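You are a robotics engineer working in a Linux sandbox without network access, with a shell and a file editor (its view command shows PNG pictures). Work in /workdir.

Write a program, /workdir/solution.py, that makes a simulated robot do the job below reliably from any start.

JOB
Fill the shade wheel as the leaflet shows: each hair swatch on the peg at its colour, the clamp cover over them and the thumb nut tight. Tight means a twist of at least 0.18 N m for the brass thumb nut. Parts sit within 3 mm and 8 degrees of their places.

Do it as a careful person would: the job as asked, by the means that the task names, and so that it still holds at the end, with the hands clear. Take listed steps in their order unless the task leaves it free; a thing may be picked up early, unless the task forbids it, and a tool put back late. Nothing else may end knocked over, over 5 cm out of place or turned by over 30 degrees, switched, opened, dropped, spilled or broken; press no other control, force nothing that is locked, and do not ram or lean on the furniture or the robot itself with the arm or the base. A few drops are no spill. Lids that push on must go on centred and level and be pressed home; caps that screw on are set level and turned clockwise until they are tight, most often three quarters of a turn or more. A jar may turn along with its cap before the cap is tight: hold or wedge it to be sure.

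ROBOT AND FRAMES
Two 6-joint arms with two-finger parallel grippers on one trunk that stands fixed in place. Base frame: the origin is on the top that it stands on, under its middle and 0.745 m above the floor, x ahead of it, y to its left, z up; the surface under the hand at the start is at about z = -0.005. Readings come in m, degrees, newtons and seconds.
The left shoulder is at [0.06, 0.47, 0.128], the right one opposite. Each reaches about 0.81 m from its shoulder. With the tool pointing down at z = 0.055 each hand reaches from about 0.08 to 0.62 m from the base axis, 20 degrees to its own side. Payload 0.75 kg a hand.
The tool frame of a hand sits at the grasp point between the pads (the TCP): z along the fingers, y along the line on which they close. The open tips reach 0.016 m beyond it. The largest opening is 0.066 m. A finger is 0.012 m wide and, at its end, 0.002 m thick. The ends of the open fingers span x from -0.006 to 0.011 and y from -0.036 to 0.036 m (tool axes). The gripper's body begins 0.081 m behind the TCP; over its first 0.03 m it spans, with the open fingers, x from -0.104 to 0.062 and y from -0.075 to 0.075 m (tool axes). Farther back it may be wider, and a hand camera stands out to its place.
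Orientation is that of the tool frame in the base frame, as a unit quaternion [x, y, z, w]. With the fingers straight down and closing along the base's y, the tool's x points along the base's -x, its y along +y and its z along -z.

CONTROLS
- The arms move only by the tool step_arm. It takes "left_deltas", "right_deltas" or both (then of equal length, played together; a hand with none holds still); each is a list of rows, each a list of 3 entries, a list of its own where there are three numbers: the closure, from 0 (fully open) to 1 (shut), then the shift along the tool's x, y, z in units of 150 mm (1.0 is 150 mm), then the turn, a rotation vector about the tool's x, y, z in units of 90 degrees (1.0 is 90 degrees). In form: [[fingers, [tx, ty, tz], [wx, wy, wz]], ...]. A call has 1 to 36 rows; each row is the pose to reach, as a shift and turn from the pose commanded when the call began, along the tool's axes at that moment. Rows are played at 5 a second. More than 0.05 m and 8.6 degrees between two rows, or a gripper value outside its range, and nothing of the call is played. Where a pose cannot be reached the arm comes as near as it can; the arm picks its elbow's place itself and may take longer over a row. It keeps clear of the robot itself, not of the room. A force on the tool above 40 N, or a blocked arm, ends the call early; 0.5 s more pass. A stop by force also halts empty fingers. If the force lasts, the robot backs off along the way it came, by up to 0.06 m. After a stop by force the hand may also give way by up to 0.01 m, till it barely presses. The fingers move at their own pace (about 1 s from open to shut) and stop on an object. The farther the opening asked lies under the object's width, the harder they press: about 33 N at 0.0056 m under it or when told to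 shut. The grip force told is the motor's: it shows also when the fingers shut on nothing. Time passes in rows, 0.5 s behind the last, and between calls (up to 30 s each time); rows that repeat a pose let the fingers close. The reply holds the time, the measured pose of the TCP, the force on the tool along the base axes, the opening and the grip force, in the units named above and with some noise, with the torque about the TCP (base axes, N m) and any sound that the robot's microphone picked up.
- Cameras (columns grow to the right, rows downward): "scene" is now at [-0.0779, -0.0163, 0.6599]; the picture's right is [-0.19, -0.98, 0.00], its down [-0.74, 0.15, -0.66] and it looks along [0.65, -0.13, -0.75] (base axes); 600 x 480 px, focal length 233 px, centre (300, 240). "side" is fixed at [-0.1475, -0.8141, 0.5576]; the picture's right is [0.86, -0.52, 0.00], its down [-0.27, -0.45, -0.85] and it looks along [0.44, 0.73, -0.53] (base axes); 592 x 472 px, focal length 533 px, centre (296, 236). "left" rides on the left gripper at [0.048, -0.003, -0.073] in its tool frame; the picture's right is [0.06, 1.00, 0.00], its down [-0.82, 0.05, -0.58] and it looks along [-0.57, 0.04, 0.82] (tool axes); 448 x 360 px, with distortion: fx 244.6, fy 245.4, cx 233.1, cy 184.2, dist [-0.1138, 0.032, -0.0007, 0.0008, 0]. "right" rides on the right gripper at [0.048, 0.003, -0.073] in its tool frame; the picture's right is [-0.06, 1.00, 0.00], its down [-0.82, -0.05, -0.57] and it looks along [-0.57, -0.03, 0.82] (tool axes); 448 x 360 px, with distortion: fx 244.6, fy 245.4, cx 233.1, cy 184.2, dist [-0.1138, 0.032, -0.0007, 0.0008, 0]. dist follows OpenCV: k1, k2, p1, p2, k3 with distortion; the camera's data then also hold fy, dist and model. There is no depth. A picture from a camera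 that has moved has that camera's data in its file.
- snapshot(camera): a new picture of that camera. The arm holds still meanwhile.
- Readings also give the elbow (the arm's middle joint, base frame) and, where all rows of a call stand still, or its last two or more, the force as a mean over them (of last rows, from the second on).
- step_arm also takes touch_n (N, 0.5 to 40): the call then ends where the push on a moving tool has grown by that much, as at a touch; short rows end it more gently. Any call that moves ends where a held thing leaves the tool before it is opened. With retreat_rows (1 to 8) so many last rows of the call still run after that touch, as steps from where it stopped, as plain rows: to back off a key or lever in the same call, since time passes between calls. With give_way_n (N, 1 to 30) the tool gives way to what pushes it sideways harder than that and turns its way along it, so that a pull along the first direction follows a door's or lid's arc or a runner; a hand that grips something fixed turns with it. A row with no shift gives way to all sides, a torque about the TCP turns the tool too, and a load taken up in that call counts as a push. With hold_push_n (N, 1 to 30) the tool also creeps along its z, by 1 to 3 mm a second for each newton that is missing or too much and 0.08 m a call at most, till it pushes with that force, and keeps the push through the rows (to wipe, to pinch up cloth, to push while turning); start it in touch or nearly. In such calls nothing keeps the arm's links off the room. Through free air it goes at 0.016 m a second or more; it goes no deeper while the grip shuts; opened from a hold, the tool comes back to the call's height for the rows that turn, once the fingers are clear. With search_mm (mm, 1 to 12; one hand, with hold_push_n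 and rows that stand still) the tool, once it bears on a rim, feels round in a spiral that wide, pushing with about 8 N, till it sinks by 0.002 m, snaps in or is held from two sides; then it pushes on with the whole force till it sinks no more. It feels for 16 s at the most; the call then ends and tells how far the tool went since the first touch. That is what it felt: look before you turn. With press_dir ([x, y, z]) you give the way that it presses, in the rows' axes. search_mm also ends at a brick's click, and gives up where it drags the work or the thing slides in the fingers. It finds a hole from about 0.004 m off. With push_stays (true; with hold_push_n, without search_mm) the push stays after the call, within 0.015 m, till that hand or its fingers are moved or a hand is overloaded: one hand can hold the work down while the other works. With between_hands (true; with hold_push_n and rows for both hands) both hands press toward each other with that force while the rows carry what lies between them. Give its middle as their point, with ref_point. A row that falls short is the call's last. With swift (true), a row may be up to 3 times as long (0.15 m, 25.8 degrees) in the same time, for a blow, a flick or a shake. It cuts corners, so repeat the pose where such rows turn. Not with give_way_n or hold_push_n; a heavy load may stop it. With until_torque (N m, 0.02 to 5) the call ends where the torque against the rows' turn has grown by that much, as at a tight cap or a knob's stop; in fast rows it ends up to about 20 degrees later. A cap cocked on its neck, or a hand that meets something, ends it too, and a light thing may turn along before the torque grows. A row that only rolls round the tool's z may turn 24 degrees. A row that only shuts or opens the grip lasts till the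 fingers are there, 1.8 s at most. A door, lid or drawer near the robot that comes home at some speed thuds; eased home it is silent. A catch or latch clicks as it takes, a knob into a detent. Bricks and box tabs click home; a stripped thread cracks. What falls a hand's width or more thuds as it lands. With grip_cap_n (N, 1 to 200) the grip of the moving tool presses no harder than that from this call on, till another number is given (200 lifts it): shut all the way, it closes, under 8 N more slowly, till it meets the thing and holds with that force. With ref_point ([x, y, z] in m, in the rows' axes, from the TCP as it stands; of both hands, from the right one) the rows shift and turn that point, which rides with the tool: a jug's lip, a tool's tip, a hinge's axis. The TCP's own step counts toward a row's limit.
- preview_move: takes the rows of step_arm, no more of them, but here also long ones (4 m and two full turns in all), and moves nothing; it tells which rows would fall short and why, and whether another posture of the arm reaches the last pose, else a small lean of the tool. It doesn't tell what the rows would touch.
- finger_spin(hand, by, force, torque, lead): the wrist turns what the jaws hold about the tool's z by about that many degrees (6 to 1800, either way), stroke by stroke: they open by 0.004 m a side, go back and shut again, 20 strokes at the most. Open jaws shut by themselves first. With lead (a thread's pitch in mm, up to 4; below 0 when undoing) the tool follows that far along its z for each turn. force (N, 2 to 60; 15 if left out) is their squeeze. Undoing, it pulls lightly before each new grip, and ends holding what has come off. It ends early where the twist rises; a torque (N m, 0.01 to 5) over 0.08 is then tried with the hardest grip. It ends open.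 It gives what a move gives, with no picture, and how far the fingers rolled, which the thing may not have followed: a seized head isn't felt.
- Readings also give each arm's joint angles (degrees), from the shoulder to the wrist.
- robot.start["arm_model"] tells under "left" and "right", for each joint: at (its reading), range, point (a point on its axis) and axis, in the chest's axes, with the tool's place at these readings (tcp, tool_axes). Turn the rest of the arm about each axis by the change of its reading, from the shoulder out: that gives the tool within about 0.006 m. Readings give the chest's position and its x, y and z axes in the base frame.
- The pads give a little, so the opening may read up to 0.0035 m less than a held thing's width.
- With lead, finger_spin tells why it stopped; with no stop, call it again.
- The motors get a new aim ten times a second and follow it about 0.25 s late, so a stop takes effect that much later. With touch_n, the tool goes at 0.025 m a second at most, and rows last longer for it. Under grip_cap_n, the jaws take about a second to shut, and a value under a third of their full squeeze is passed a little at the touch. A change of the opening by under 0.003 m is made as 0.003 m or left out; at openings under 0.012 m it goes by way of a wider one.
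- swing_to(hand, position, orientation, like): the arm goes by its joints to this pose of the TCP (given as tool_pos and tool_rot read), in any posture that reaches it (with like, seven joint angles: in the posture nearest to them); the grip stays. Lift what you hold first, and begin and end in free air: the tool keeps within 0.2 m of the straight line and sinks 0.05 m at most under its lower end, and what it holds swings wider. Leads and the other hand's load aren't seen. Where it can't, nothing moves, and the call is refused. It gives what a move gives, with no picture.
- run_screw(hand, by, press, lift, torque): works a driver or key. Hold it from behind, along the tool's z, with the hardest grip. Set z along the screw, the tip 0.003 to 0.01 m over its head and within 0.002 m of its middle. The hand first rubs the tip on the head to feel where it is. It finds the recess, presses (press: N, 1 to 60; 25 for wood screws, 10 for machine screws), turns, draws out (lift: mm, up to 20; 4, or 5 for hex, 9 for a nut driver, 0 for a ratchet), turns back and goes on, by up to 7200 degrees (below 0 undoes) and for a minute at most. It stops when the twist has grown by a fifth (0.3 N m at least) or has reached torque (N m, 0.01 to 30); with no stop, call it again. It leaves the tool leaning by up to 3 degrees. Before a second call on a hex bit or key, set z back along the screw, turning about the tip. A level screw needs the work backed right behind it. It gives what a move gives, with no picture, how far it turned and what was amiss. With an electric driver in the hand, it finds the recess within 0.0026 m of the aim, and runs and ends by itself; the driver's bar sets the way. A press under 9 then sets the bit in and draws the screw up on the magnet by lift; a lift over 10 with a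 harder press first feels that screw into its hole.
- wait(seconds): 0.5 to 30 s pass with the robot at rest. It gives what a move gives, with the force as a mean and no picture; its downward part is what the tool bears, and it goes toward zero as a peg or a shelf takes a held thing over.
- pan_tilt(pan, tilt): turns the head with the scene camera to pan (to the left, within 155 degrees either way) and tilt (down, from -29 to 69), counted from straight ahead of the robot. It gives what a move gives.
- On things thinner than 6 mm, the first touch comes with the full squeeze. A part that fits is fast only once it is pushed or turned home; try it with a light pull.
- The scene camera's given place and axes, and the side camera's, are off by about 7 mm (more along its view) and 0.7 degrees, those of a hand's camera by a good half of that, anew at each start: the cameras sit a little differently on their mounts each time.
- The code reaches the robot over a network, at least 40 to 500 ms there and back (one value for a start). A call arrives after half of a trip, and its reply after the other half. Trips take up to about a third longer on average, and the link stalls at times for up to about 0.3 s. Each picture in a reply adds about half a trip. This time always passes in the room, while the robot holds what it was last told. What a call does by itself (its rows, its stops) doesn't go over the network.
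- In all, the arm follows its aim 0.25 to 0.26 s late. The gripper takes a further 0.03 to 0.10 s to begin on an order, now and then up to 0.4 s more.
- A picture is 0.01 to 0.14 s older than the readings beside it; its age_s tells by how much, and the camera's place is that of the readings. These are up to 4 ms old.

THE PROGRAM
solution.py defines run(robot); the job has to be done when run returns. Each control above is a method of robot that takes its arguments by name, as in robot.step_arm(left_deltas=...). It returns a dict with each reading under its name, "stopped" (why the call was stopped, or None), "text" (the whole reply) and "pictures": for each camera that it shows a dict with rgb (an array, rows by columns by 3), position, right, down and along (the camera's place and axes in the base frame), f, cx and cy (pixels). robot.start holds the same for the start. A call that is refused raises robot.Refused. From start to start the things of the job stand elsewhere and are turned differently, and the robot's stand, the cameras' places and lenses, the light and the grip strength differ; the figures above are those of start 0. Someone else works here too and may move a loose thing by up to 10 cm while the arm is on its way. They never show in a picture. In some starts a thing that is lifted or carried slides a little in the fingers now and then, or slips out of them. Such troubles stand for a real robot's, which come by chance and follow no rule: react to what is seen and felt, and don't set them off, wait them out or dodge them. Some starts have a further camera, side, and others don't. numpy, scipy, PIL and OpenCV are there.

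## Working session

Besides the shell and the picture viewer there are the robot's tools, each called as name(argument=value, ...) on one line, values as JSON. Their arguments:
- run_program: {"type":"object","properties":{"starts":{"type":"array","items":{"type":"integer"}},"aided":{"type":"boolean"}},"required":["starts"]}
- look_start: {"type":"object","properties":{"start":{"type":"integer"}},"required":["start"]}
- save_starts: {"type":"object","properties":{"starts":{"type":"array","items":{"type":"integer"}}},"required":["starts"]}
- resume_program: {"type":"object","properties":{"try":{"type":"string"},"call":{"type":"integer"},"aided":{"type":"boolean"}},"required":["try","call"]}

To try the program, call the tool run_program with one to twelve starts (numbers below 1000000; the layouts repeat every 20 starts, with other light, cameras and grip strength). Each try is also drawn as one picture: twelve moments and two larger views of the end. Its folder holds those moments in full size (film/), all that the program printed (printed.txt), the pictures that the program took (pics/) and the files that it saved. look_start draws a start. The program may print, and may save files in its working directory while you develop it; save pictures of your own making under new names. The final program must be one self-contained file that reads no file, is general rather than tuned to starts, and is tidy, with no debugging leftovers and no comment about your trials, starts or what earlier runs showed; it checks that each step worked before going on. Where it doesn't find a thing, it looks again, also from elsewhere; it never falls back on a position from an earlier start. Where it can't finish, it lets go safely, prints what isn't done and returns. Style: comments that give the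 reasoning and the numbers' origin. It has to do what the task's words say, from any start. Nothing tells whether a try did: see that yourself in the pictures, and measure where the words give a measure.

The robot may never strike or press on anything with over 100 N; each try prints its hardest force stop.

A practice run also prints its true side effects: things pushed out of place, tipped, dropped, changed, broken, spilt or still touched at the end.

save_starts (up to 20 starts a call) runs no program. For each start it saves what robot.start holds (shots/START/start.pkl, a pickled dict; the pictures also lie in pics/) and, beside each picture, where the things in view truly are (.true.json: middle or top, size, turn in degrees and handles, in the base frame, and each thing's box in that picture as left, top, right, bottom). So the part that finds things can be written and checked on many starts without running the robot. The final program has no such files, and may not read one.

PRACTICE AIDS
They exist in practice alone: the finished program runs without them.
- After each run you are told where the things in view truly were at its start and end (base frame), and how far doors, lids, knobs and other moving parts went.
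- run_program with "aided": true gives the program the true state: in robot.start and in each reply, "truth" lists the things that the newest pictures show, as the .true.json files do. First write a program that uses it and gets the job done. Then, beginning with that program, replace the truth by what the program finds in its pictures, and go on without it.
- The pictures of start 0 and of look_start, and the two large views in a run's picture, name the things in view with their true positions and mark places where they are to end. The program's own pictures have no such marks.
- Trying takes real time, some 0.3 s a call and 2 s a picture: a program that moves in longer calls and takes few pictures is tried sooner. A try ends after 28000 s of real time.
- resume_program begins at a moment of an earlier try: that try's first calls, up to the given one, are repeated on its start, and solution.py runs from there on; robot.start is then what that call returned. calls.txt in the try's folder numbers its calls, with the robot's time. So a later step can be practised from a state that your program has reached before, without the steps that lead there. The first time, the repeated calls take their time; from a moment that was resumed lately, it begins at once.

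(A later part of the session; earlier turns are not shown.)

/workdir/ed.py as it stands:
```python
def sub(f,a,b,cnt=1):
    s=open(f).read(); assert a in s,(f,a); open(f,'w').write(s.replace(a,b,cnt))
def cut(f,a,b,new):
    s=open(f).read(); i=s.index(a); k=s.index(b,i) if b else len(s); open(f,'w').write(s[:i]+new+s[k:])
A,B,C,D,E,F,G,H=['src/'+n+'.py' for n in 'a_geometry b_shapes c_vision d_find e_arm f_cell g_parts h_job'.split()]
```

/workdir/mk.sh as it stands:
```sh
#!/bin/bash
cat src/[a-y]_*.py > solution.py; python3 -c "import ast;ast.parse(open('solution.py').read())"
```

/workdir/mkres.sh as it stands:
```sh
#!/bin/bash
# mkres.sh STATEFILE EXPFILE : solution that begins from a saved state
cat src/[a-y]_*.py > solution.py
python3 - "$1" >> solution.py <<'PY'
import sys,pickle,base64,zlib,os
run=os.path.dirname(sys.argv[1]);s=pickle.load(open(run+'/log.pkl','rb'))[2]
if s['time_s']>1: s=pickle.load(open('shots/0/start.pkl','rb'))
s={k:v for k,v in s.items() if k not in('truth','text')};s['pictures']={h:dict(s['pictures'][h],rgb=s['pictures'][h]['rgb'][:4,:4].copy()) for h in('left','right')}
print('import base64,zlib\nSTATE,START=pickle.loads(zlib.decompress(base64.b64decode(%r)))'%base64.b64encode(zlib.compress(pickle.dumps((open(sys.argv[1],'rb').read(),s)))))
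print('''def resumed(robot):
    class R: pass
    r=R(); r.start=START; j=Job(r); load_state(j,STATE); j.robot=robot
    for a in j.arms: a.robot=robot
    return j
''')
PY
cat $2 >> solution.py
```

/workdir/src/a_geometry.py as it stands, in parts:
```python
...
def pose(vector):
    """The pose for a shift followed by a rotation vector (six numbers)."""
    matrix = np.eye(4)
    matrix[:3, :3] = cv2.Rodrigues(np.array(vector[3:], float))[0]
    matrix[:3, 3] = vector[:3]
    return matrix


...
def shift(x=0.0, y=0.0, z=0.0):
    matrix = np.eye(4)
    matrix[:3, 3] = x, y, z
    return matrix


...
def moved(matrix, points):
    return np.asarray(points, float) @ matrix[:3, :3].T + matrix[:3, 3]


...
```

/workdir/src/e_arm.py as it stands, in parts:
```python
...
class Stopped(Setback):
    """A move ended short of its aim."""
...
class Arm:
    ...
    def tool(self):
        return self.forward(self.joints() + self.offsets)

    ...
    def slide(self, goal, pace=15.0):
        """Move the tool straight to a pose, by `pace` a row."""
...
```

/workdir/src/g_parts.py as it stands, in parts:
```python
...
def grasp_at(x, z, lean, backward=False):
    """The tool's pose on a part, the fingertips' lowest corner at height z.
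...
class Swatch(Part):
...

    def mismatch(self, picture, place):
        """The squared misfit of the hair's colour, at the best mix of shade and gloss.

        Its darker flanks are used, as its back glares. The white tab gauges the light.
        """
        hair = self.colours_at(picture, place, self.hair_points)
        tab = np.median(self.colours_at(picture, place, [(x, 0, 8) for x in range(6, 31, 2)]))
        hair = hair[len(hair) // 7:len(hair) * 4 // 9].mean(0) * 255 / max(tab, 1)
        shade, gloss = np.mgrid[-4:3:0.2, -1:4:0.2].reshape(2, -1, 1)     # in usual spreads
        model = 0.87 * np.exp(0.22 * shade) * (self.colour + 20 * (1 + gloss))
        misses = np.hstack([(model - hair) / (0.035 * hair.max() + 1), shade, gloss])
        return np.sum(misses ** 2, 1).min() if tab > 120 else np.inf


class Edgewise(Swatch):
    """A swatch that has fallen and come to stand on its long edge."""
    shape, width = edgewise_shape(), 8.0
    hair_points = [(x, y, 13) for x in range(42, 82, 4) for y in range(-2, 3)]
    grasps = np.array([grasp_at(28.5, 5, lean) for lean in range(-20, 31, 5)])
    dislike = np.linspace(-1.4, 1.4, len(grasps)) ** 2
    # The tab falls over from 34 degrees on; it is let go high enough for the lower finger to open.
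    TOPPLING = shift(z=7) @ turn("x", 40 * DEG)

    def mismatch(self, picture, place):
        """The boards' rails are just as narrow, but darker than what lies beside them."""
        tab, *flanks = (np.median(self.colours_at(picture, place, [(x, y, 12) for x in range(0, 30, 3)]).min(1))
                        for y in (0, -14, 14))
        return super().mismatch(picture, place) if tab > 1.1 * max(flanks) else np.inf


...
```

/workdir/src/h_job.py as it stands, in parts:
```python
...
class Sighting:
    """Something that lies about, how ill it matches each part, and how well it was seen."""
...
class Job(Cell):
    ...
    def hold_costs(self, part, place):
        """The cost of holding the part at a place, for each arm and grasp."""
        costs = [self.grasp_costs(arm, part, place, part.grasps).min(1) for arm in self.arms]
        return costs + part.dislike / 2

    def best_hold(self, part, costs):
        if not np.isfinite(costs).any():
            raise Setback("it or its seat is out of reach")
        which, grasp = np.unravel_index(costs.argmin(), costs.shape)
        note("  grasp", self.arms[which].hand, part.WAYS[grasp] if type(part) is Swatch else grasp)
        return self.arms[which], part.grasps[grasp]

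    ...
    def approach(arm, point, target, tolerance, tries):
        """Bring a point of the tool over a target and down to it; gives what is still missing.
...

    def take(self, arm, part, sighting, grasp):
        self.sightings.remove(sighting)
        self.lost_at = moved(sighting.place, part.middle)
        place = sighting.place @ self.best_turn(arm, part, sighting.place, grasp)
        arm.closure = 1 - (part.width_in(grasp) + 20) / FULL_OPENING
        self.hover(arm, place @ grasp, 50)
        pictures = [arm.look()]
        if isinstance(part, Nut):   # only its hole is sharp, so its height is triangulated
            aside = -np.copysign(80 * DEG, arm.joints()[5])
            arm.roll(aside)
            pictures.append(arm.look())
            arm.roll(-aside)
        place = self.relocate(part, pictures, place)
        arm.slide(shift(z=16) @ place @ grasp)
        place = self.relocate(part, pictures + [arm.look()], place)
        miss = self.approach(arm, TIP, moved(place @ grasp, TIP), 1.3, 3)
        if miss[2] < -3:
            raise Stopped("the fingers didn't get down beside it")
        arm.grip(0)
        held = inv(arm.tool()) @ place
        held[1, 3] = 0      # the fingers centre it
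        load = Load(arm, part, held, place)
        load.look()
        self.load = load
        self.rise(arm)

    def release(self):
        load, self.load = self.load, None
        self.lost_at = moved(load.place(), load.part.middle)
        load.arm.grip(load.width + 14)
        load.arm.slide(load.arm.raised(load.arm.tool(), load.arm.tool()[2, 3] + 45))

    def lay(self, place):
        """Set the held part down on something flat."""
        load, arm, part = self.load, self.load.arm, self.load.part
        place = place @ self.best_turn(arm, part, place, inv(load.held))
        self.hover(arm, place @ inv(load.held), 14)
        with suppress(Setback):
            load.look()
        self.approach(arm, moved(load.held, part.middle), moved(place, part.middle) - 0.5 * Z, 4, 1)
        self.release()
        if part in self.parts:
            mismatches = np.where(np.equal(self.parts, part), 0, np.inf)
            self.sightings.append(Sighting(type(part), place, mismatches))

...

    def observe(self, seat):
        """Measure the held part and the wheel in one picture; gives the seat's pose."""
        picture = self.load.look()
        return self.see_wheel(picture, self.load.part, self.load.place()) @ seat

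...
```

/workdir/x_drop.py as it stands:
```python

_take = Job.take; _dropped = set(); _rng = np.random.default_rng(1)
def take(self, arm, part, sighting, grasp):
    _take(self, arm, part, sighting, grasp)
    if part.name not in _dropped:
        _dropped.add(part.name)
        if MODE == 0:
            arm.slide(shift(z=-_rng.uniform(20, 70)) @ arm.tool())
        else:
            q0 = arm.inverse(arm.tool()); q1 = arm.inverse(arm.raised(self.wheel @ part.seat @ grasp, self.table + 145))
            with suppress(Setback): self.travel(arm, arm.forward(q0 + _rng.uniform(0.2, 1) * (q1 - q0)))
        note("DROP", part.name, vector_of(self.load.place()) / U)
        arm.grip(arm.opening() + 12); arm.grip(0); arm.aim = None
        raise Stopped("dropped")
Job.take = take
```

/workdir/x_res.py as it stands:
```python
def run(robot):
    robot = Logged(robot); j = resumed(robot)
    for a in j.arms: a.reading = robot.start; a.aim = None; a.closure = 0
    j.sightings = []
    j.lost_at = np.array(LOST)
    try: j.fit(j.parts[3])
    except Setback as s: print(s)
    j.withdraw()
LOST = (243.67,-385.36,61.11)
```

```bash
cd /workdir && grep -v "sighting" runs/029_start37/notes.txt | cut -c1-150 | sed -n 8,40p; ls runs/029_start37/dbg runs/029_start37/pics | head -50 | tr '\n' ' '
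```

```text
[222 322s] held [-0.13  0.36 -0.05 -0.23 -0.67  1.22] 1.00 35 34 6.90
[226 330s] held [-0.07  0.15 -0.05 -0.09  0.59 -0.20] 1.00 35 29 6.90
[227 332s]    at 11.71 [ 0.29 -0.45 -0.14] [-0.60  4.50  5.50] 377.56
[235 344s]   grasp left 2
[237 349s] meeting [164.13  86.68   0.61   0.00   0.00 168.00] 2.27 347
[240 354s] relocate [ 1.48  1.16 -4.77 -0.00  0.09 -0.19] 1.00 50 49 0.33 -3.06
[242 356s] relocate [-0.18 -0.19  1.01  0.00 -0.10  0.02] 0.86 86 86 0.19 -2.05
[243 357s]    at 3.85 [ 0.20 -1.23  1.43] [-2.30 14.60  3.50] 548.00
[246 360s] held [ 0.12  0.20  0.08 -0.13  1.17  0.59] 0.91 32 32 6.90
[250 367s] held [-0.26  0.24 -0.18 -0.08  2.12 -0.51] 0.89 31 26 6.90
[251 370s]    at 11.71 [ -0.92   0.67 -39.47] [2.10 0.50 6.00] 304.49
[258 380s] plan green swatch 2.47 1.88 0.00
[258 380s]   grasp right (28.5, -5, False)
[262 390s] relocate [-0.88 -0.85  0.36 -0.02  0.17  0.26] 0.91 52 52 1.54 1.87
[264 392s] relocate [ 0.74  0.08 -1.40  0.02  0.03 -0.07] 0.95 108 109 1.01 0.47
[265 393s]    at 2.14 [-0.35  0.27  0.57] [1.20 6.10 6.00] 537.68
[268 396s] held [-0.30  0.04  0.07 -0.03  0.46  0.28] 1.00 47 47 10.90
[272 404s] held [ 0.00 -0.00  0.06  0.02 -0.00 -0.14] 0.94 44 44 10.90
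[272 404s] wheel [ 0.11  0.49  0.47  0.02  0.14 -0.13] [0.98] 127
[274 406s] held [-0.12 -0.03  0.07 -0.01  0.00 -0.03] 1.00 47 46 10.90
[274 406s] wheel [-0.04  0.02  0.34  0.03  0.14 -0.03] [0.85] 112
[275 407s]    at 53.43 [0.33 0.49 0.64] [2.90 4.10 6.80] 524.90
[276 408s]    at 47.43 [0.41 0.18 0.49] [1.90 4.60 5.70] 523.18
[277 408s] held [ 0.05 -0.00  0.00  0.02  0.09 -0.06] 1.00 46 46 10.90
[277 408s] wheel [-0.02  0.16  0.57  0.03  0.19 -0.03] [0.97] 116
[277 408s] THREAD [ 0.37 -0.37  2.83  0.24  0.18  0.06]
[278 409s]    at 44.66 [0.52 0.32 0.31] [-0.60 -0.20  3.70] 522.86
[282 414s] wheel [ 0.07 -0.22  0.40  0.04  0.08  0.03] [0.97] 128
[282 414s] SEATED green swatch [ 0.07 -0.25  0.57  0.05  1.06 -0.20] 1.00 57
runs/029_start37/dbg: 0214_part.jpg 0216_part.jpg 0222_held.jpg 0226_held.jpg 0240_part.jpg 0242_part.jpg 0246_held.jpg 0250_held.jpg 0262_part.jpg 0264_part.jpg 0268_held.jpg 0272_held.jpg 0272_wheel.jpg 0274_held.jpg 0274_wheel.jpg 0277_held.jpg 0277_wheel.jpg 0282_seated.jpg 0282_wheel.jpg  runs/029_start37/pics: 271_right.json 271_right.png 273_scene.json 273_scene.png 276_right.json 276_right.png 278_right.json 278_right.png 284_right.json 284_right.png 289_right.json 289_right.png 298_right.json 298_right.png 301_scene.json 301_scene.png 304_left.json 304_left.png 306_left.json 306_left.png 310_left.json 310_left.png 314_left.json 314_left.png 323_left.json 323_left.png 328_right.json 328_right.png 
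```

```bash
cd /workdir && python3 - <<'E'
import cv2,numpy as np
d='runs/029_start37/dbg/'
ims=[cv2.resize(cv2.imread(d+n+'.jpg'),(800,643)) for n in('0226_held','0242_part','0264_part','0282_seated')]
cv2.imwrite('/tmp/a.png',np.vstack([np.hstack(ims[:2]),np.hstack(ims[2:])]))
E
```

```text
(no output)
```

View /tmp/a.png

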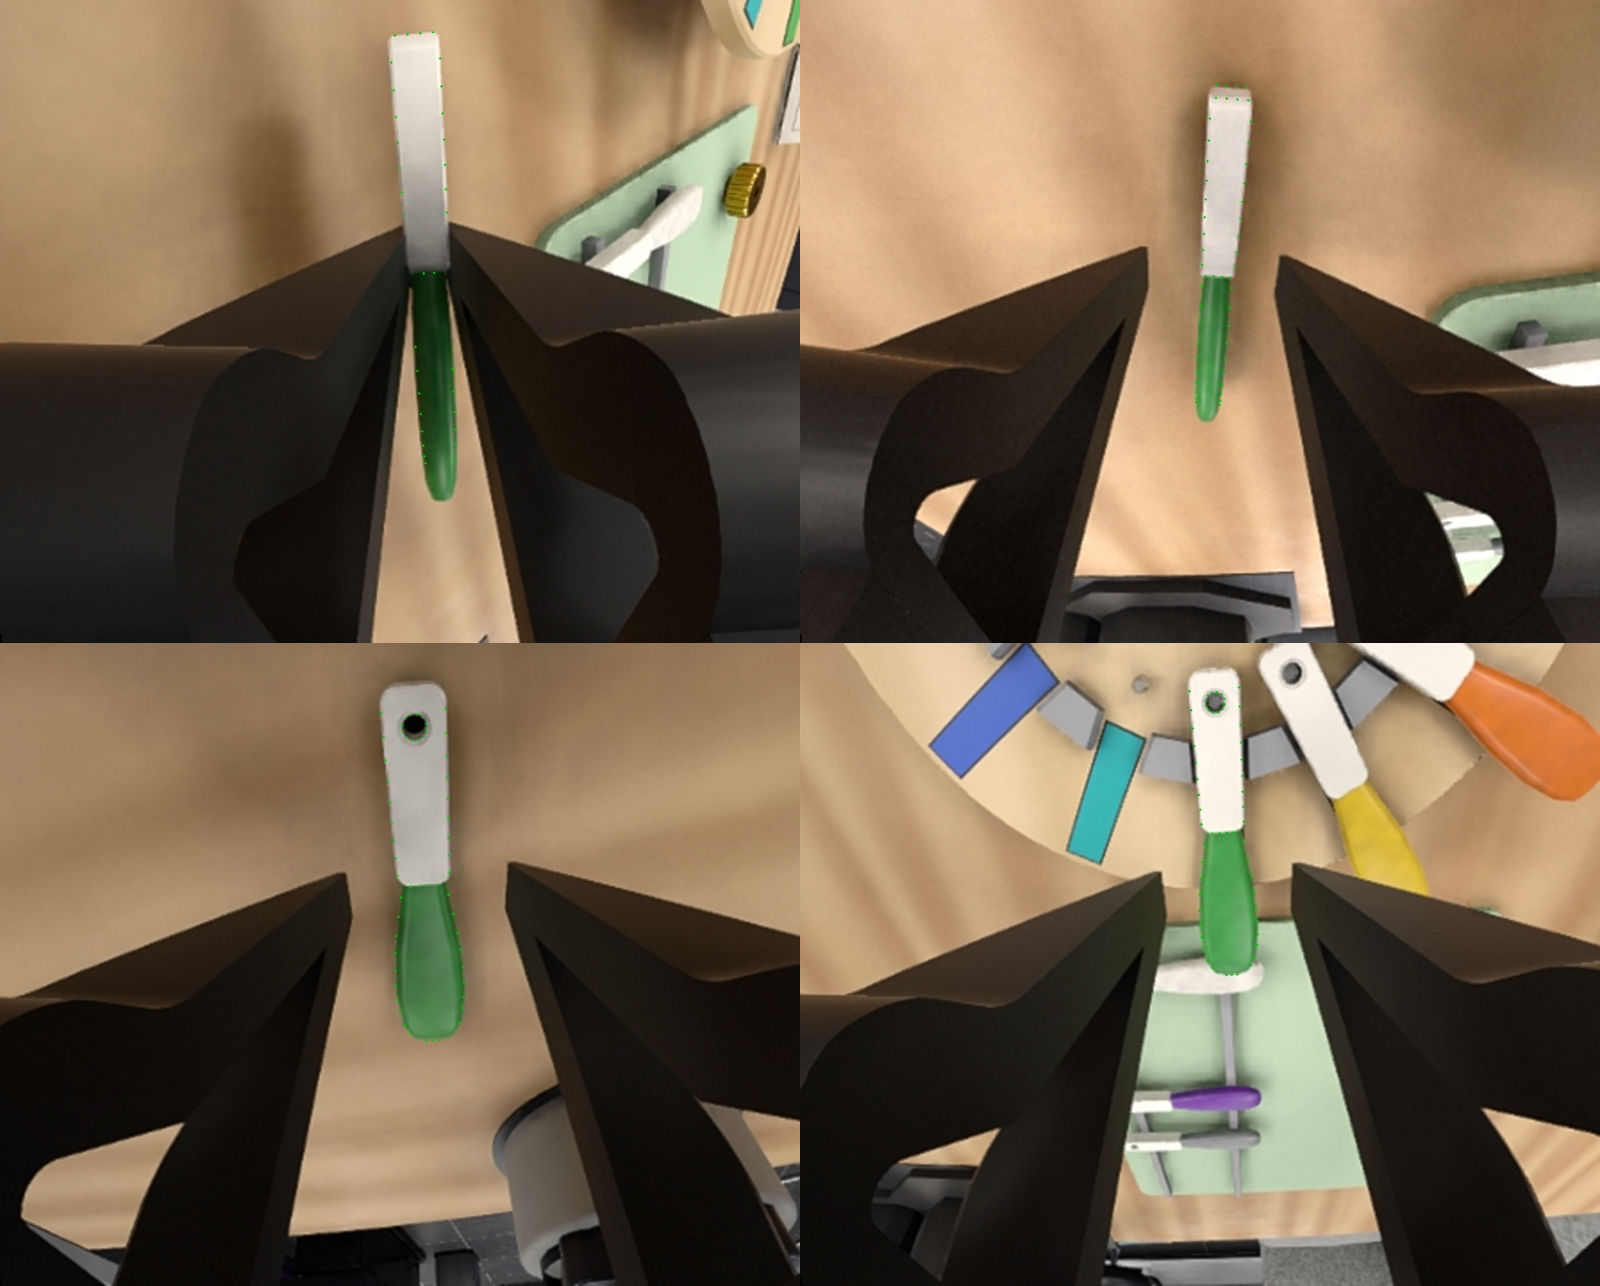

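```bash
cd /workdir && python3 - <<'E'
from ed import *
cut(G,'    grasps = np.array([grasp_at(28.5, 5, lean)','\n    def mismatch(self, picture, place):\n        """The boards','''    # Its hair stands 19 mm high and will lie 8 mm high, so a finger pushes it over at 12.
    grasps = np.array([grasp_at(69, 12, lean) for lean in range(-20, 31, 5)])
    dislike = np.linspace(-1.4, 1.4, len(grasps)) ** 2
''')
sub(H,'''    def take(self, arm, part, sighting, grasp):
''','''    def straddle(self, arm, part, sighting, grasp):
        """Bring the open fingers down on both sides of a part; gives its measured pose."""
''')
sub(H,'''            raise Stopped("the fingers didn't get down beside it")
''','''            raise Stopped("the fingers didn't get down beside it")
        return place

    def topple(self, swatch, sighting):
        """Push over a swatch that stands on edge."""
        arm, grasp = self.best_hold(swatch, self.hold_costs(swatch, sighting.place))
        self.straddle(arm, swatch, sighting, grasp)
        arm.slide(arm.tool() @ shift(y=28), pace=6)

    def take(self, arm, part, sighting, grasp):
        place = self.straddle(arm, part, sighting, grasp)
''')
cut(H,'''        self.approach(arm, moved(load.held, part.middle), moved(place, part.middle) - 0.5 * Z, 4, 1)''','    def observe(','''        miss = self.approach(arm, moved(load.held, part.middle), moved(place, part.middle) - 0.5 * Z, 4, 1)
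        if miss[2] < -8:
            raise Stopped("it didn't get down to where it should lie")
        self.release()
        self.sightings.append(Sighting(type(part), place, np.where(np.equal(self.parts, part), 0, np.inf)))

''')
E
./mkres.sh runs/027_start37/state207.pkl x_res.py
```

```text
(no output)
```

resume_program(try="027_start37", call=233)

```text
start 37: the program ran to its end; ended at 397 s after 63 calls; force stops 0; side effects: none; picture: runs/030_start37/film.png
truly, at the start (base frame, m): shade wheel stand middle [0.305, 0.016, 0.038], turned -88.0 degrees; red hair swatch middle [0.279, -0.187, 0.016], turned 1.0 degrees; orange hair swatch middle [0.282, -0.337, 0.016], turned 1.0 degrees; yellow hair swatch middle [0.255, 0.337, 0.016], turned -1.0 degrees; green hair swatch middle [0.284, -0.387, 0.016], turned 1.0 degrees; teal hair swatch middle [0.258, 0.487, 0.016], turned -1.0 degrees; blue hair swatch middle [0.253, 0.237, 0.016], turned -1.0 degrees; purple hair swatch middle [0.28, -0.237, 0.016], turned 1.0 degrees; pink hair swatch middle [0.256, 0.387, 0.016], turned -1.0 degrees; white hair swatch middle [0.277, -0.137, 0.016], turned 1.0 degrees; grey hair swatch middle [0.281, -0.287, 0.016], turned 1.0 degrees; brown hair swatch middle [0.257, 0.437, 0.016], turned -1.0 degrees; black hair swatch middle [0.254, 0.287, 0.016], turned -1.0 degrees; clamp cover middle [0.387, 0.284, 0.013], turned 75.0 degrees; brass thumb nut middle [0.408, -0.157, 0.013], turned 12.0 degrees; green parts board middle [0.333, -0.26, 0.006], turned -89.0 degrees
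truly, at the end (base frame, m): shade wheel stand middle [0.305, 0.016, 0.038], turned -88.0 degrees; red hair swatch middle [0.382, 0.019, 0.047], turned 2.0 degrees; orange hair swatch middle [0.373, -0.02, 0.047], turned -27.0 degrees; yellow hair swatch middle [0.346, -0.049, 0.047], turned -58.0 degrees; green hair swatch middle [0.271, -0.406, 0.012], turned 37.0 degrees; teal hair swatch middle [0.258, 0.487, 0.016], turned -1.0 degrees; blue hair swatch middle [0.253, 0.237, 0.016], turned -1.0 degrees; purple hair swatch middle [0.28, -0.237, 0.016], turned 1.0 degrees; pink hair swatch middle [0.256, 0.387, 0.016], turned -1.0 degrees; white hair swatch middle [0.277, -0.137, 0.016], turned 1.0 degrees; grey hair swatch middle [0.281, -0.287, 0.016], turned 1.0 degrees; brown hair swatch middle [0.257, 0.437, 0.016], turned -1.0 degrees; black hair swatch middle [0.254, 0.287, 0.016], turned -1.0 degrees; clamp cover middle [0.387, 0.284, 0.013], turned 75.0 degrees; brass thumb nut middle [0.408, -0.157, 0.013], turned 12.0 degrees; cream parts board middle [0.308, 0.361, 0.006], turned -91.0 degrees
green swatch: it isn't where it was
green swatch: it isn't where it was
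green swatch: it isn't where it was
green swatch: it isn't where it was
green swatch: it isn't where it was
green swatch: it isn't where it was
green swatch: it isn't where it was
green swatch: it isn't where it was
the green swatch couldn't be fitted
Not done: the green swatch isn't in its place; the teal swatch isn't in its place; the blue swatch isn't in its place; the purple swatch isn't in its place; the pink swatch isn't in its place; the white swatch isn't in its place; the grey swatch isn't in its place; the brown swatch isn't in its place; the black swatch isn't in its place; the clamp cover isn't in its place; the thumb nut isn't in its place; the thumb nut isn't tight
```

```bash
cd /workdir && grep -v "sighting Sw" runs/030_start37/notes.txt | cut -c1-150 | sed -n 1,10p; ls runs/030_start37/dbg; cp runs/030_start37/dbg/$(ls runs/030_start37/dbg | head -1) /tmp/a.jpg
```

```text
[209 307s] sighting Edgewise [ 241.34 -425.91    6.00   -0.01   -0.01   38.89] [('green ', 0.5), ('red sw', inf)] 0.07
[209 307s]   grasp right 5
[212 313s] relocate [-2.00 -0.98  0.25  0.02  0.00 -0.36] 1.00 28 28 inf 6.24
[212 313s] SETBACK green swatch it isn't where it was
[217 319s] sighting Edgewise [ 241.58 -426.21    6.72    0.01    0.00   39.12] [('green ', 0.4), ('red sw', inf)] 0.09
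[217 319s]   grasp right 5
[220 325s] relocate [-1.90 -0.72 -0.21 -0.00 -0.00 -0.57] 1.00 28 26 inf 6.51
[220 325s] SETBACK green swatch it isn't where it was
[225 331s] sighting Edgewise [ 241.55 -426.21    6.76    0.01    0.01   38.86] [('green ', 0.4), ('red sw', inf)] 0.08
[225 331s]   grasp right 5
0212_part.jpg
0220_part.jpg
0228_part.jpg
0236_part.jpg
0244_part.jpg
0252_part.jpg
0260_part.jpg
0268_part.jpg
```

View /tmp/a.jpg

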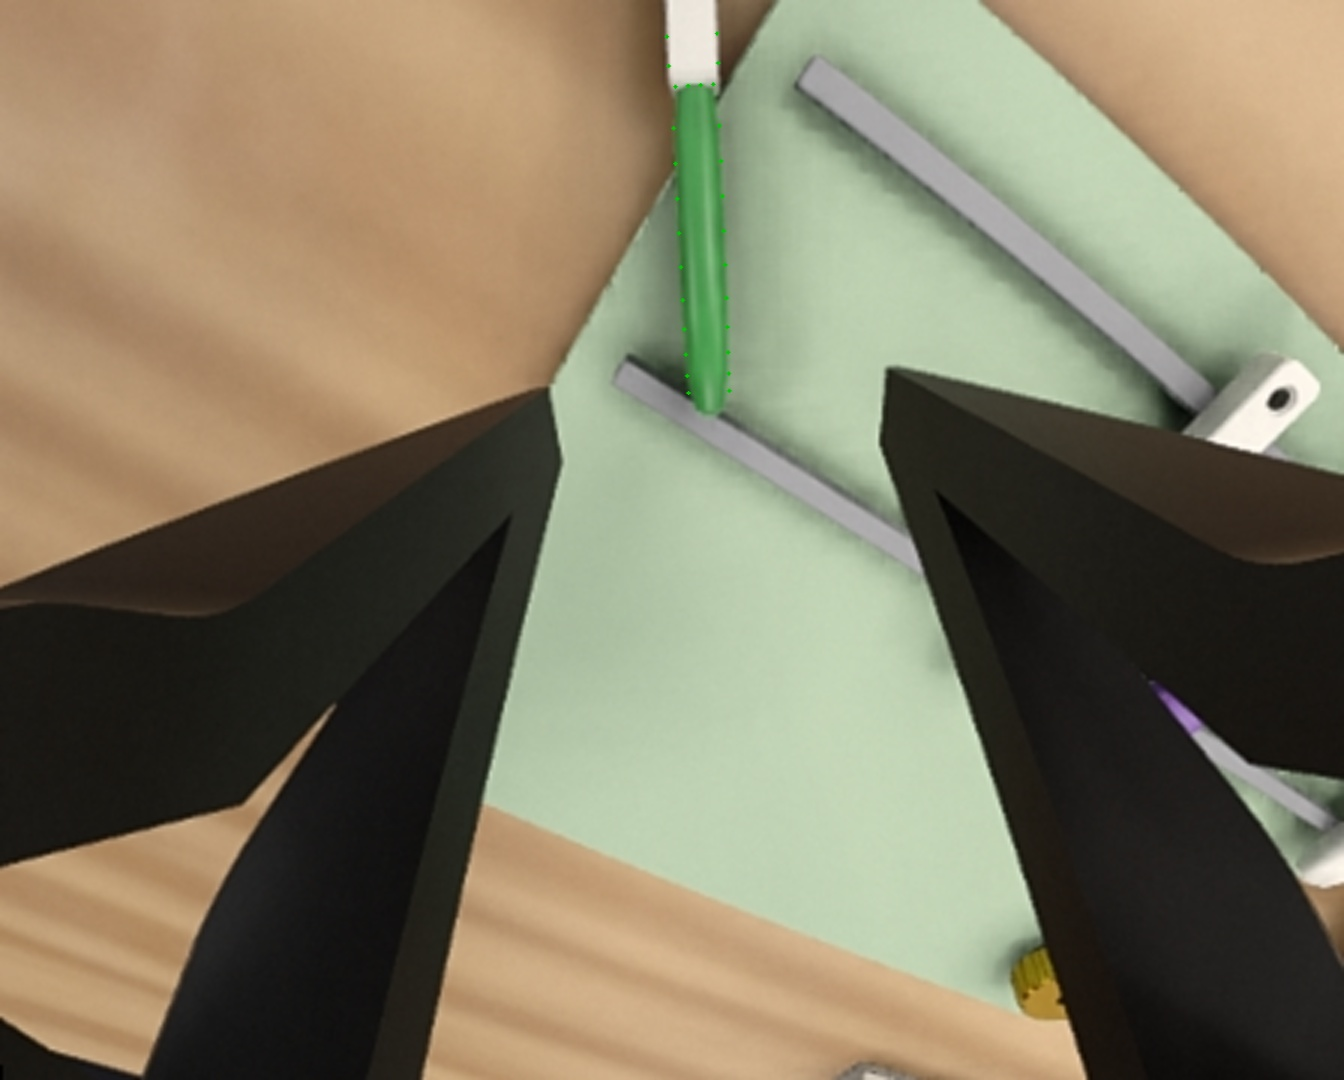

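```bash
cd /workdir && python3 - <<'E'
from ed import *
sub(G,'grasp_at(69, 12, lean) for lean in range(-20, 31, 5)','grasp_at(64, 12, lean, backward=True) for lean in range(-35, 16, 5)')
E
./mkres.sh runs/027_start37/state207.pkl x_res.py
```

```text
(no output)
```

resume_program(try="027_start37", call=233)

```text
start 37: the program ran to its end; ended at 363 s after 42 calls; force stops 0; side effects: none; picture: runs/031_start37/film.png
truly, at the start (base frame, m): shade wheel stand middle [0.305, 0.016, 0.038], turned -88.0 degrees; red hair swatch middle [0.279, -0.187, 0.016], turned 1.0 degrees; orange hair swatch middle [0.282, -0.337, 0.016], turned 1.0 degrees; yellow hair swatch middle [0.255, 0.337, 0.016], turned -1.0 degrees; green hair swatch middle [0.284, -0.387, 0.016], turned 1.0 degrees; teal hair swatch middle [0.258, 0.487, 0.016], turned -1.0 degrees; blue hair swatch middle [0.253, 0.237, 0.016], turned -1.0 degrees; purple hair swatch middle [0.28, -0.237, 0.016], turned 1.0 degrees; pink hair swatch middle [0.256, 0.387, 0.016], turned -1.0 degrees; white hair swatch middle [0.277, -0.137, 0.016], turned 1.0 degrees; grey hair swatch middle [0.281, -0.287, 0.016], turned 1.0 degrees; brown hair swatch middle [0.257, 0.437, 0.016], turned -1.0 degrees; black hair swatch middle [0.254, 0.287, 0.016], turned -1.0 degrees; clamp cover middle [0.387, 0.284, 0.013], turned 75.0 degrees; brass thumb nut middle [0.408, -0.157, 0.013], turned 12.0 degrees; green parts board middle [0.333, -0.26, 0.006], turned -89.0 degrees
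truly, at the end (base frame, m): shade wheel stand middle [0.305, 0.016, 0.038], turned -88.0 degrees; red hair swatch middle [0.382, 0.019, 0.047], turned 2.0 degrees; orange hair swatch middle [0.373, -0.02, 0.047], turned -27.0 degrees; yellow hair swatch middle [0.346, -0.049, 0.047], turned -58.0 degrees; green hair swatch middle [0.308, -0.061, 0.047], turned -88.0 degrees; teal hair swatch middle [0.258, 0.487, 0.016], turned -1.0 degrees; blue hair swatch middle [0.253, 0.237, 0.016], turned -1.0 degrees; purple hair swatch middle [0.28, -0.237, 0.016], turned 1.0 degrees; pink hair swatch middle [0.256, 0.387, 0.016], turned -1.0 degrees; white hair swatch middle [0.277, -0.137, 0.016], turned 1.0 degrees; grey hair swatch middle [0.281, -0.287, 0.016], turned 1.0 degrees; brown hair swatch middle [0.257, 0.437, 0.016], turned -1.0 degrees; black hair swatch middle [0.254, 0.287, 0.016], turned -1.0 degrees; clamp cover middle [0.387, 0.284, 0.013], turned 75.0 degrees; brass thumb nut middle [0.408, -0.157, 0.013], turned 12.0 degrees; cream parts board middle [0.308, 0.361, 0.006], turned -91.0 degrees
Not done: the teal swatch isn't in its place; the blue swatch isn't in its place; the purple swatch isn't in its place; the pink swatch isn't in its place; the white swatch isn't in its place; the grey swatch isn't in its place; the brown swatch isn't in its place; the black swatch isn't in its place; the clamp cover isn't in its place; the thumb nut isn't in its place; the thumb nut isn't tight
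```

```bash
cd /workdir && ./mk.sh; (cat x_drop.py; echo "MODE = 1") >> solution.py
```

```text
(no output)
```

run_program(starts=[23,25,29])

```text
start 23: the program ran to its end; ended at 238 s after 131 calls; force stops 7, the hardest at 65 N; side effects: none; picture: runs/032_start23/film.png
truly, at the start (base frame, m): shade wheel stand middle [0.309, -0.118, 0.036], turned -176.0 degrees; red hair swatch middle [0.261, -0.309, 0.014], turned -5.0 degrees; orange hair swatch middle [0.248, -0.458, 0.014], turned -5.0 degrees; yellow hair swatch middle [0.301, 0.218, 0.014], turned -13.0 degrees; green hair swatch middle [0.244, -0.508, 0.014], turned -5.0 degrees; teal hair swatch middle [0.334, 0.364, 0.014], turned -13.0 degrees; blue hair swatch middle [0.28, 0.12, 0.014], turned -13.0 degrees; purple hair swatch middle [0.257, -0.358, 0.014], turned -5.0 degrees; pink hair swatch middle [0.312, 0.266, 0.014], turned -13.0 degrees; white hair swatch middle [0.265, -0.259, 0.014], turned -5.0 degrees; grey hair swatch middle [0.252, -0.408, 0.014], turned -5.0 degrees; brown hair swatch middle [0.323, 0.315, 0.014], turned -13.0 degrees; black hair swatch middle [0.291, 0.169, 0.014], turned -13.0 degrees; clamp cover middle [0.415, 0.119, 0.011], turned -126.0 degrees; brass thumb nut middle [0.397, -0.292, 0.011], turned 34.0 degrees; cream parts board middle [0.359, 0.23, 0.004], turned -103.0 degrees
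truly, at the end (base frame, m): shade wheel stand middle [0.304, -0.119, 0.036], turned -171.0 degrees; red hair swatch middle [0.322, -0.213, 0.001], turned 8.0 degrees; orange hair swatch middle [0.248, -0.458, 0.014], turned -5.0 degrees; yellow hair swatch middle [0.301, 0.218, 0.014], turned -13.0 degrees; green hair swatch middle [0.244, -0.508, 0.014], turned -5.0 degrees; teal hair swatch middle [0.334, 0.364, 0.014], turned -13.0 degrees; blue hair swatch middle [0.28, 0.12, 0.014], turned -13.0 degrees; purple hair swatch middle [0.257, -0.358, 0.014], turned -5.0 degrees; pink hair swatch middle [0.312, 0.266, 0.014], turned -13.0 degrees; white hair swatch middle [0.273, -0.264, 0.014], turned -6.0 degrees; grey hair swatch middle [0.252, -0.408, 0.014], turned -5.0 degrees; brown hair swatch middle [0.323, 0.315, 0.014], turned -13.0 degrees; black hair swatch middle [0.291, 0.169, 0.014], turned -13.0 degrees; clamp cover middle [0.415, 0.119, 0.011], turned -126.0 degrees; brass thumb nut middle [0.397, -0.292, 0.011], turned 34.0 degrees; green parts board middle [0.307, -0.388, 0.004], turned -95.0 degrees
red swatch: dropped
red swatch: stopped in row 3 (right hand): the force on the tool passed its limit at 49 N (the readings are from after the stop); the commanded pose is now the measured one
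red swatch: stopped in row 3 (right hand): the force on the tool passed its limit at 48 N (the readings are from after the stop); the commanded pose is now the measured one
red swatch: stopped in row 3 (right hand): the force on the tool passed its limit at 48 N (the readings are from after the stop); the commanded pose is now the measured one
red swatch: stopped in row 3 (right hand): the force on the tool passed its limit at 62 N (the readings are from after the stop); the commanded pose is now the measured one
red swatch: stopped in row 3 (right hand): the force on the tool passed its limit at 41 N (the readings are from after the stop); the commanded pose is now the measured one
red swatch: stopped in row 3 (right hand): the force on the tool passed its limit at 62 N (the readings are from after the stop); the commanded pose is now the measured one
red swatch: stopped in row 3 (right hand): the force on the tool passed its limit at 65 N (the readings are from after the stop); the commanded pose is now the measured one
Giving up: the red swatch couldn't be fitted
Not done: the red swatch isn't in its place; the orange swatch isn't in its place; the yellow swatch isn't in its place; the green swatch isn't in its place; the teal swatch isn't in its place; the blue swatch isn't in its place; the purple swatch isn't in its place; the pink swatch isn't in its place; the white swatch isn't in its place; the grey swatch isn't in its place; the brown swatch isn't in its place; the black swatch isn't in its place; the clamp cover isn't in its place; the thumb nut isn't in its place; the thumb nut isn't tight

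start 25: the program ran to its end; ended at 367 s after 289 calls; force stops 0; side effects: none; picture: runs/032_start25/film.png
truly, at the start (base frame, m): shade wheel stand middle [0.353, -0.014, 0.039], turned -8.0 degrees; red hair swatch middle [0.306, -0.26, 0.017], turned 12.0 degrees; orange hair swatch middle [0.337, -0.407, 0.017], turned 12.0 degrees; yellow hair swatch middle [0.247, 0.242, 0.017], turned 5.0 degrees; green hair swatch middle [0.348, -0.456, 0.017], turned 12.0 degrees; teal hair swatch middle [0.233, 0.391, 0.017], turned 5.0 degrees; blue hair swatch middle [0.257, 0.143, 0.017], turned 5.0 degrees; purple hair swatch middle [0.316, -0.309, 0.017], turned 12.0 degrees; pink hair swatch middle [0.242, 0.292, 0.017], turned 5.0 degrees; white hair swatch middle [0.295, -0.211, 0.017], turned 12.0 degrees; grey hair swatch middle [0.327, -0.358, 0.017], turned 12.0 degrees; brown hair swatch middle [0.238, 0.342, 0.017], turned 5.0 degrees; black hair swatch middle [0.252, 0.192, 0.017], turned 5.0 degrees; clamp cover middle [0.369, 0.196, 0.014], turned -164.0 degrees; brass thumb nut middle [0.418, -0.208, 0.014], turned -133.0 degrees; shade wheel leaflet middle [0.612, -0.056, 0.132], turned -77.0 degrees
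truly, at the end (base frame, m): shade wheel stand middle [0.353, -0.014, 0.039], turned -8.0 degrees; red hair swatch middle [0.365, 0.062, 0.048], turned 79.0 degrees; orange hair swatch middle [0.4, 0.048, 0.048], turned 53.0 degrees; yellow hair swatch middle [0.309, 0.121, 0.008], turned 25.0 degrees; green hair swatch middle [0.348, -0.456, 0.017], turned 12.0 degrees; teal hair swatch middle [0.233, 0.394, 0.017], turned 5.0 degrees; blue hair swatch middle [0.266, 0.118, 0.01], turned 29.0 degrees; purple hair swatch middle [0.316, -0.309, 0.017], turned 12.0 degrees; pink hair swatch middle [0.242, 0.295, 0.017], turned 5.0 degrees; white hair swatch middle [0.295, -0.211, 0.017], turned 12.0 degrees; grey hair swatch middle [0.327, -0.358, 0.017], turned 12.0 degrees; brown hair swatch middle [0.237, 0.344, 0.017], turned 5.0 degrees; black hair swatch middle [0.25, 0.195, 0.017], turned 5.0 degrees; clamp cover middle [0.368, 0.198, 0.014], turned -165.0 degrees; brass thumb nut middle [0.418, -0.208, 0.014], turned -133.0 degrees; green parts board middle [0.373, -0.323, 0.006], turned -78.0 degrees
red swatch: dropped
orange swatch: dropped
yellow swatch: dropped
yellow swatch: the fingers didn't get down beside it
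yellow swatch: the fingers didn't get down beside it
yellow swatch: the fingers didn't get down beside it
yellow swatch: the fingers didn't get down beside it
yellow swatch: the fingers didn't get down beside it
yellow swatch: the fingers didn't get down beside it
yellow swatch: the fingers didn't get down beside it
Giving up: the yellow swatch couldn't be fitted
Not done: the yellow swatch isn't in its place; the green swatch isn't in its place; the teal swatch isn't in its place; the blue swatch isn't in its place; the purple swatch isn't in its place; the pink swatch isn't in its place; the white swatch isn't in its place; the grey swatch isn't in its place; the brown swatch isn't in its place; the black swatch isn't in its place; the clamp cover isn't in its place; the thumb nut isn't in its place; the thumb nut isn't tight

start 29: the program ran to its end; ended at 622 s after 408 calls; force stops 1, the hardest at 40 N; side effects: none; picture: runs/032_start29/film.png
truly, at the start (base frame, m): shade wheel stand middle [0.301, 0.055, 0.031], turned 107.0 degrees; red hair swatch middle [0.248, -0.153, 0.009], turned -9.0 degrees; orange hair swatch middle [0.225, -0.301, 0.009], turned -9.0 degrees; yellow hair swatch middle [0.303, 0.357, 0.009], turned -10.0 degrees; green hair swatch middle [0.217, -0.35, 0.009], turned -9.0 degrees; teal hair swatch middle [0.328, 0.505, 0.009], turned -10.0 degrees; blue hair swatch middle [0.286, 0.258, 0.009], turned -10.0 degrees; purple hair swatch middle [0.241, -0.202, 0.009], turned -9.0 degrees; pink hair swatch middle [0.311, 0.406, 0.009], turned -10.0 degrees; white hair swatch middle [0.256, -0.103, 0.009], turned -9.0 degrees; grey hair swatch middle [0.233, -0.251, 0.009], turned -9.0 degrees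; brown hair swatch middle [0.32, 0.455, 0.009], turned -10.0 degrees; black hair swatch middle [0.294, 0.308, 0.009], turned -10.0 degrees; clamp cover middle [0.429, 0.313, 0.006], turned 141.0 degrees; brass thumb nut middle [0.364, -0.186, 0.006], turned -99.0 degrees; cream parts board middle [0.359, 0.372, -0.001], turned -100.0 degrees
truly, at the end (base frame, m): shade wheel stand middle [0.295, 0.05, 0.031], turned 100.0 degrees; red hair swatch middle [0.219, 0.035, 0.04], turned -168.0 degrees; orange hair swatch middle [0.222, 0.076, 0.04], turned 161.0 degrees; yellow hair swatch middle [0.244, 0.108, 0.04], turned 132.0 degrees; green hair swatch middle [0.28, 0.126, 0.04], turned 102.0 degrees; teal hair swatch middle [0.322, 0.122, 0.04], turned 68.0 degrees; blue hair swatch middle [0.287, 0.174, 0.001], turned -20.0 degrees; purple hair swatch middle [0.241, -0.202, 0.009], turned -9.0 degrees; pink hair swatch middle [0.311, 0.406, 0.009], turned -10.0 degrees; white hair swatch middle [0.256, -0.103, 0.009], turned -9.0 degrees; grey hair swatch middle [0.233, -0.251, 0.009], turned -9.0 degrees; brown hair swatch middle [0.32, 0.455, 0.009], turned -10.0 degrees; black hair swatch middle [0.293, 0.308, 0.009], turned -9.0 degrees; clamp cover middle [0.429, 0.313, 0.006], turned 141.0 degrees; brass thumb nut middle [0.364, -0.186, 0.006], turned -99.0 degrees; cream parts board middle [0.359, 0.372, -0.001], turned -100.0 degrees
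red swatch: dropped
orange swatch: dropped
yellow swatch: dropped
green swatch: dropped
teal swatch: dropped
blue swatch: dropped
blue swatch: it isn't where it was
blue swatch: stopped in row 5 (left hand): the force on the tool passed its limit at 40 N (the readings are from after the stop); the commanded pose is now the measured one
blue swatch: it isn't where it was
blue swatch: it isn't where it was
blue swatch: it isn't where it was
blue swatch: it isn't where it was
blue swatch: it isn't where it was
Giving up: the blue swatch couldn't be fitted
Not done: the blue swatch isn't in its place; the purple swatch isn't in its place; the pink swatch isn't in its place; the white swatch isn't in its place; the grey swatch isn't in its place; the brown swatch isn't in its place; the black swatch isn't in its place; the clamp cover isn't in its place; the thumb nut isn't in its place; the thumb nut isn't tight
```

```bash
cd /workdir && for s in 23 25 29; do echo == $s; n=$(grep -n DROP runs/032_start$s/notes.txt | tail -1 | cut -d: -f1); tail -n +$n runs/032_start$s/notes.txt | grep -v "sighting \(Nut\|Cover\)" | cut -c1-140 | head -22; done; cat sh4.py
```

```text
== 23
[43 92s] DROP red swatch [ 273.19 -212.81  130.64    0.02   -1.17  -53.60]
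[47 98s] SETBACK red swatch dropped
[56 108s] sighting Swatch [ 281.13 -217.94   -0.09   -0.03    0.06    7.61] [('red sw', 0.7), ('orange', 40.6)] 0.16
[56 108s] sighting Swatch [ 232.22 -258.68    7.42   -0.02   -0.02   -5.94] [('white ', 0.2), ('grey s', 5.2)] 0.17
[56 108s] sighting Swatch [ 211.95 -405.14    7.86   -0.10   -0.01   -5.47] [('grey s', 0.1), ('white ', 3.4)] 0.13
[56 108s] plan red swatch 1.98 1.50 0.35
[56 108s]   grasp right (28.5, -10, False)
[59 115s] relocate [ 0.29  0.01 -3.13  0.02 -0.01  0.21] 0.89 58 58 0.14 -3.22
[60 117s] STOP stopped in row 3 (right hand): the force on the tool passed its limit at 49 N (the readings are from after the stop); the com
[60 117s] SETBACK red swatch stopped in row 3 (right hand): the force on the tool passed its limit at 49 N (the readings are from after the 
[66 125s] sighting Swatch [ 207.90 -455.96    7.51   -0.20    0.06   -4.05] [('orange', 0.0), ('yellow', 30.1)] 0.15
[66 125s] sighting Swatch [ 211.78 -405.80    6.95   -0.09    0.01   -5.80] [('grey s', 0.4), ('white ', 3.6)] 0.15
[66 125s] sighting Swatch [ 281.66 -217.56   -1.50   -0.03   -0.04    7.74] [('red sw', 1.0), ('orange', 47.2)] 0.12
[66 125s] plan red swatch 3.09 2.09 0.35
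[66 125s]   grasp right (28.5, 5, False)
[69 131s] relocate [-0.42 -0.03 -2.10  0.04  0.03 -0.14] 0.87 53 53 0.22 -3.60
[70 133s] STOP stopped in row 3 (right hand): the force on the tool passed its limit at 48 N (the readings are from after the stop); the com
[70 133s] SETBACK red swatch stopped in row 3 (right hand): the force on the tool passed its limit at 48 N (the readings are from after the 
[76 141s] sighting Swatch [ 216.57 -354.66    9.15   -0.17    0.00   -4.02] [('purple', 0.4), ('blue s', 61.2)] 0.16
[76 141s] sighting Swatch [ 207.66 -456.41    6.80   -0.21    0.04   -4.06] [('orange', 0.0), ('yellow', 30.1)] 0.16
[76 141s] sighting Swatch [ 281.53 -217.71   -1.52   -0.03   -0.03    7.70] [('red sw', 0.9), ('orange', 47.5)] 0.12
[76 141s] sighting Swatch [ 232.77 -259.59    8.65   -3.05   -6.69  -91.61] [('white ', 5.0), ('grey s', 8.2)] 0.07
== 25
[174 222s] DROP yellow swatch [264.16 144.77 167.76  -1.00  -0.15   9.99]
[178 226s] SETBACK yellow swatch dropped
[187 234s] sighting Swatch [215.51 140.17  14.51  -0.01   0.01   3.84] [('blue s', 0.6), ('teal s', 58.0)] 0.17
[187 234s] sighting Swatch [264.93 122.18   8.98   0.04   0.05  13.13] [('yellow', 0.3), ('orange', 34.0)] 0.18
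[187 234s] sighting Swatch [190.70 389.84  12.08   0.30   0.05   3.94] [('teal s', 1.1), ('blue s', 90.3)] 0.15
[187 234s] sighting Swatch [209.14 189.53  14.38   0.00   0.09   4.97] [('black ', 0.8), ('grey s', 16.9)] 0.16
[187 234s] sighting Swatch [195.17 339.39  12.51   0.26   0.03   4.53] [('brown ', 0.8), ('orange', 32.4)] 0.15
[187 234s] sighting Swatch [199.26 290.00  11.43   0.10  -0.02   5.25] [('pink s', 0.7), ('brown ', 27.4)] 0.10
[187 234s] sighting Swatch [190.95 389.35  12.71   0.30  -0.01   3.91] [('teal s', 1.1), ('blue s', 90.2)] 0.15
[187 234s] plan yellow swatch 7.81 0.06 3.29
[187 234s]   grasp left (28.5, 0, False)
[187 234s]   grasp right (28.5, -20, False)
[189 238s] meeting [172.64  26.96   1.72   0.00   0.00  72.00] 0.19 507
[192 242s] relocate [ 0.56  0.21 -3.10 -0.04 -0.01 -0.19] 0.89 51 51 0.35 5.88
[194 244s] relocate [-0.25 -0.12 -0.21  0.00 -0.01 -0.07] 0.85 97 98 0.79 5.67
[195 245s]    at 6.96 [ -7.35   2.08 -13.31] [ 4.70  0.80 23.00] 430.57
[196 246s]    at 6.96 [ -8.57   2.45 -12.70] [10.20 -7.30 22.50] 425.02
[197 248s]    at 6.96 [ -9.21   2.82 -12.86] [ 9.80 -6.90 25.60] 418.21
[197 248s] SETBACK yellow swatch the fingers didn't get down beside it
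[202 254s] sighting Swatch [209.60 189.80  12.53   0.02  -0.00   4.88] [('black ', 0.9), ('grey s', 18.4)] 0.18
[202 254s] sighting Swatch [265.14 122.15   6.71   0.03   0.13  13.07] [('yellow', 0.1), ('orange', 31.8)] 0.18
[202 254s] sighting Swatch [217.05 138.19  13.45   0.01  -0.01   5.81] [('blue s', 0.7), ('teal s', 61.2)] 0.20
== 29
[332 481s] DROP blue swatch [299.64 163.80 132.23  -0.85  -0.49  19.83]
[336 485s] SETBACK blue swatch dropped
[345 495s] sighting Edgewise [258.03 183.56  -3.81  -0.01  -0.03 -19.56] [('blue s', 2.2), ('red sw', inf)] 0.08
[345 495s]   grasp left 5
[348 503s] relocate [-0.68 -0.07 -5.12  0.00 -0.08 -0.62] 0.78 36 36 18.17 -8.94
[350 505s] relocate [-0.13 -0.24  0.18  0.00 -0.06  0.09] 0.76 70 72 55.41 -8.75
[350 505s] SETBACK blue swatch it isn't where it was
[355 514s] sighting Edgewise [256.83 183.85  -7.45   0.02  -0.06 -19.91] [('blue s', 1.4), ('red sw', inf)] 0.12
[355 514s]   grasp left 6
[358 522s] relocate [-1.11  0.26 -2.84 -0.03 -0.05 -0.10] 0.78 36 37 16.76 -10.30
[360 524s] relocate [ 0.38 -0.14  0.44 -0.01 -0.03 -0.08] 0.71 65 70 29.37 -9.86
[361 527s] STOP stopped in row 5 (left hand): the force on the tool passed its limit at 40 N (the readings are from after the stop); the com
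[361 527s] SETBACK blue swatch stopped in row 5 (left hand): the force on the tool passed its limit at 40 N (the readings are from after the
[367 536s] sighting Edgewise [257.12 183.72  -4.89  -0.00  -0.03 -20.02] [('blue s', 0.7), ('red sw', inf)] 0.11
[367 536s]   grasp left 5
[370 545s] relocate [ 0.33 -0.02 -3.37 -0.01 -0.05 -0.14] 0.85 39 40 51.94 -8.26
[370 545s] SETBACK blue swatch it isn't where it was
[375 554s] sighting Edgewise [256.28 183.83  -9.38  -0.01  -0.05 -19.99] [('blue s', 0.8), ('red sw', inf)] 0.13
[375 554s]   grasp left 6
[378 562s] relocate [-0.33  0.11 -0.53  0.01 -0.02 -0.06] 0.87 40 41 12.04 -9.91
[380 564s] relocate [-0.25  0.10 -0.24 -0.01 -0.04  0.08] 0.86 79 79 75.44 -10.14
[380 564s] SETBACK blue swatch it isn't where it was
import cv2,glob,numpy as np,sys
run=sys.argv[1]
fs=[sorted(glob.glob('/workdir/runs/%s/dbg/%04d_*'%(run,int(n))))[0] for n in sys.argv[2:]] if len(sys.argv)>2 else sorted(glob.glob('/workdir/runs/%s/dbg/*'%run))[-2:]
ims=[cv2.resize(cv2.imread(f),None,fx=.5,fy=.5,interpolation=cv2.INTER_AREA) for f in fs]
cv2.imwrite('/tmp/a.png',np.vstack([np.hstack(ims[i:i+2]) for i in range(0,len(ims),2)]))
```

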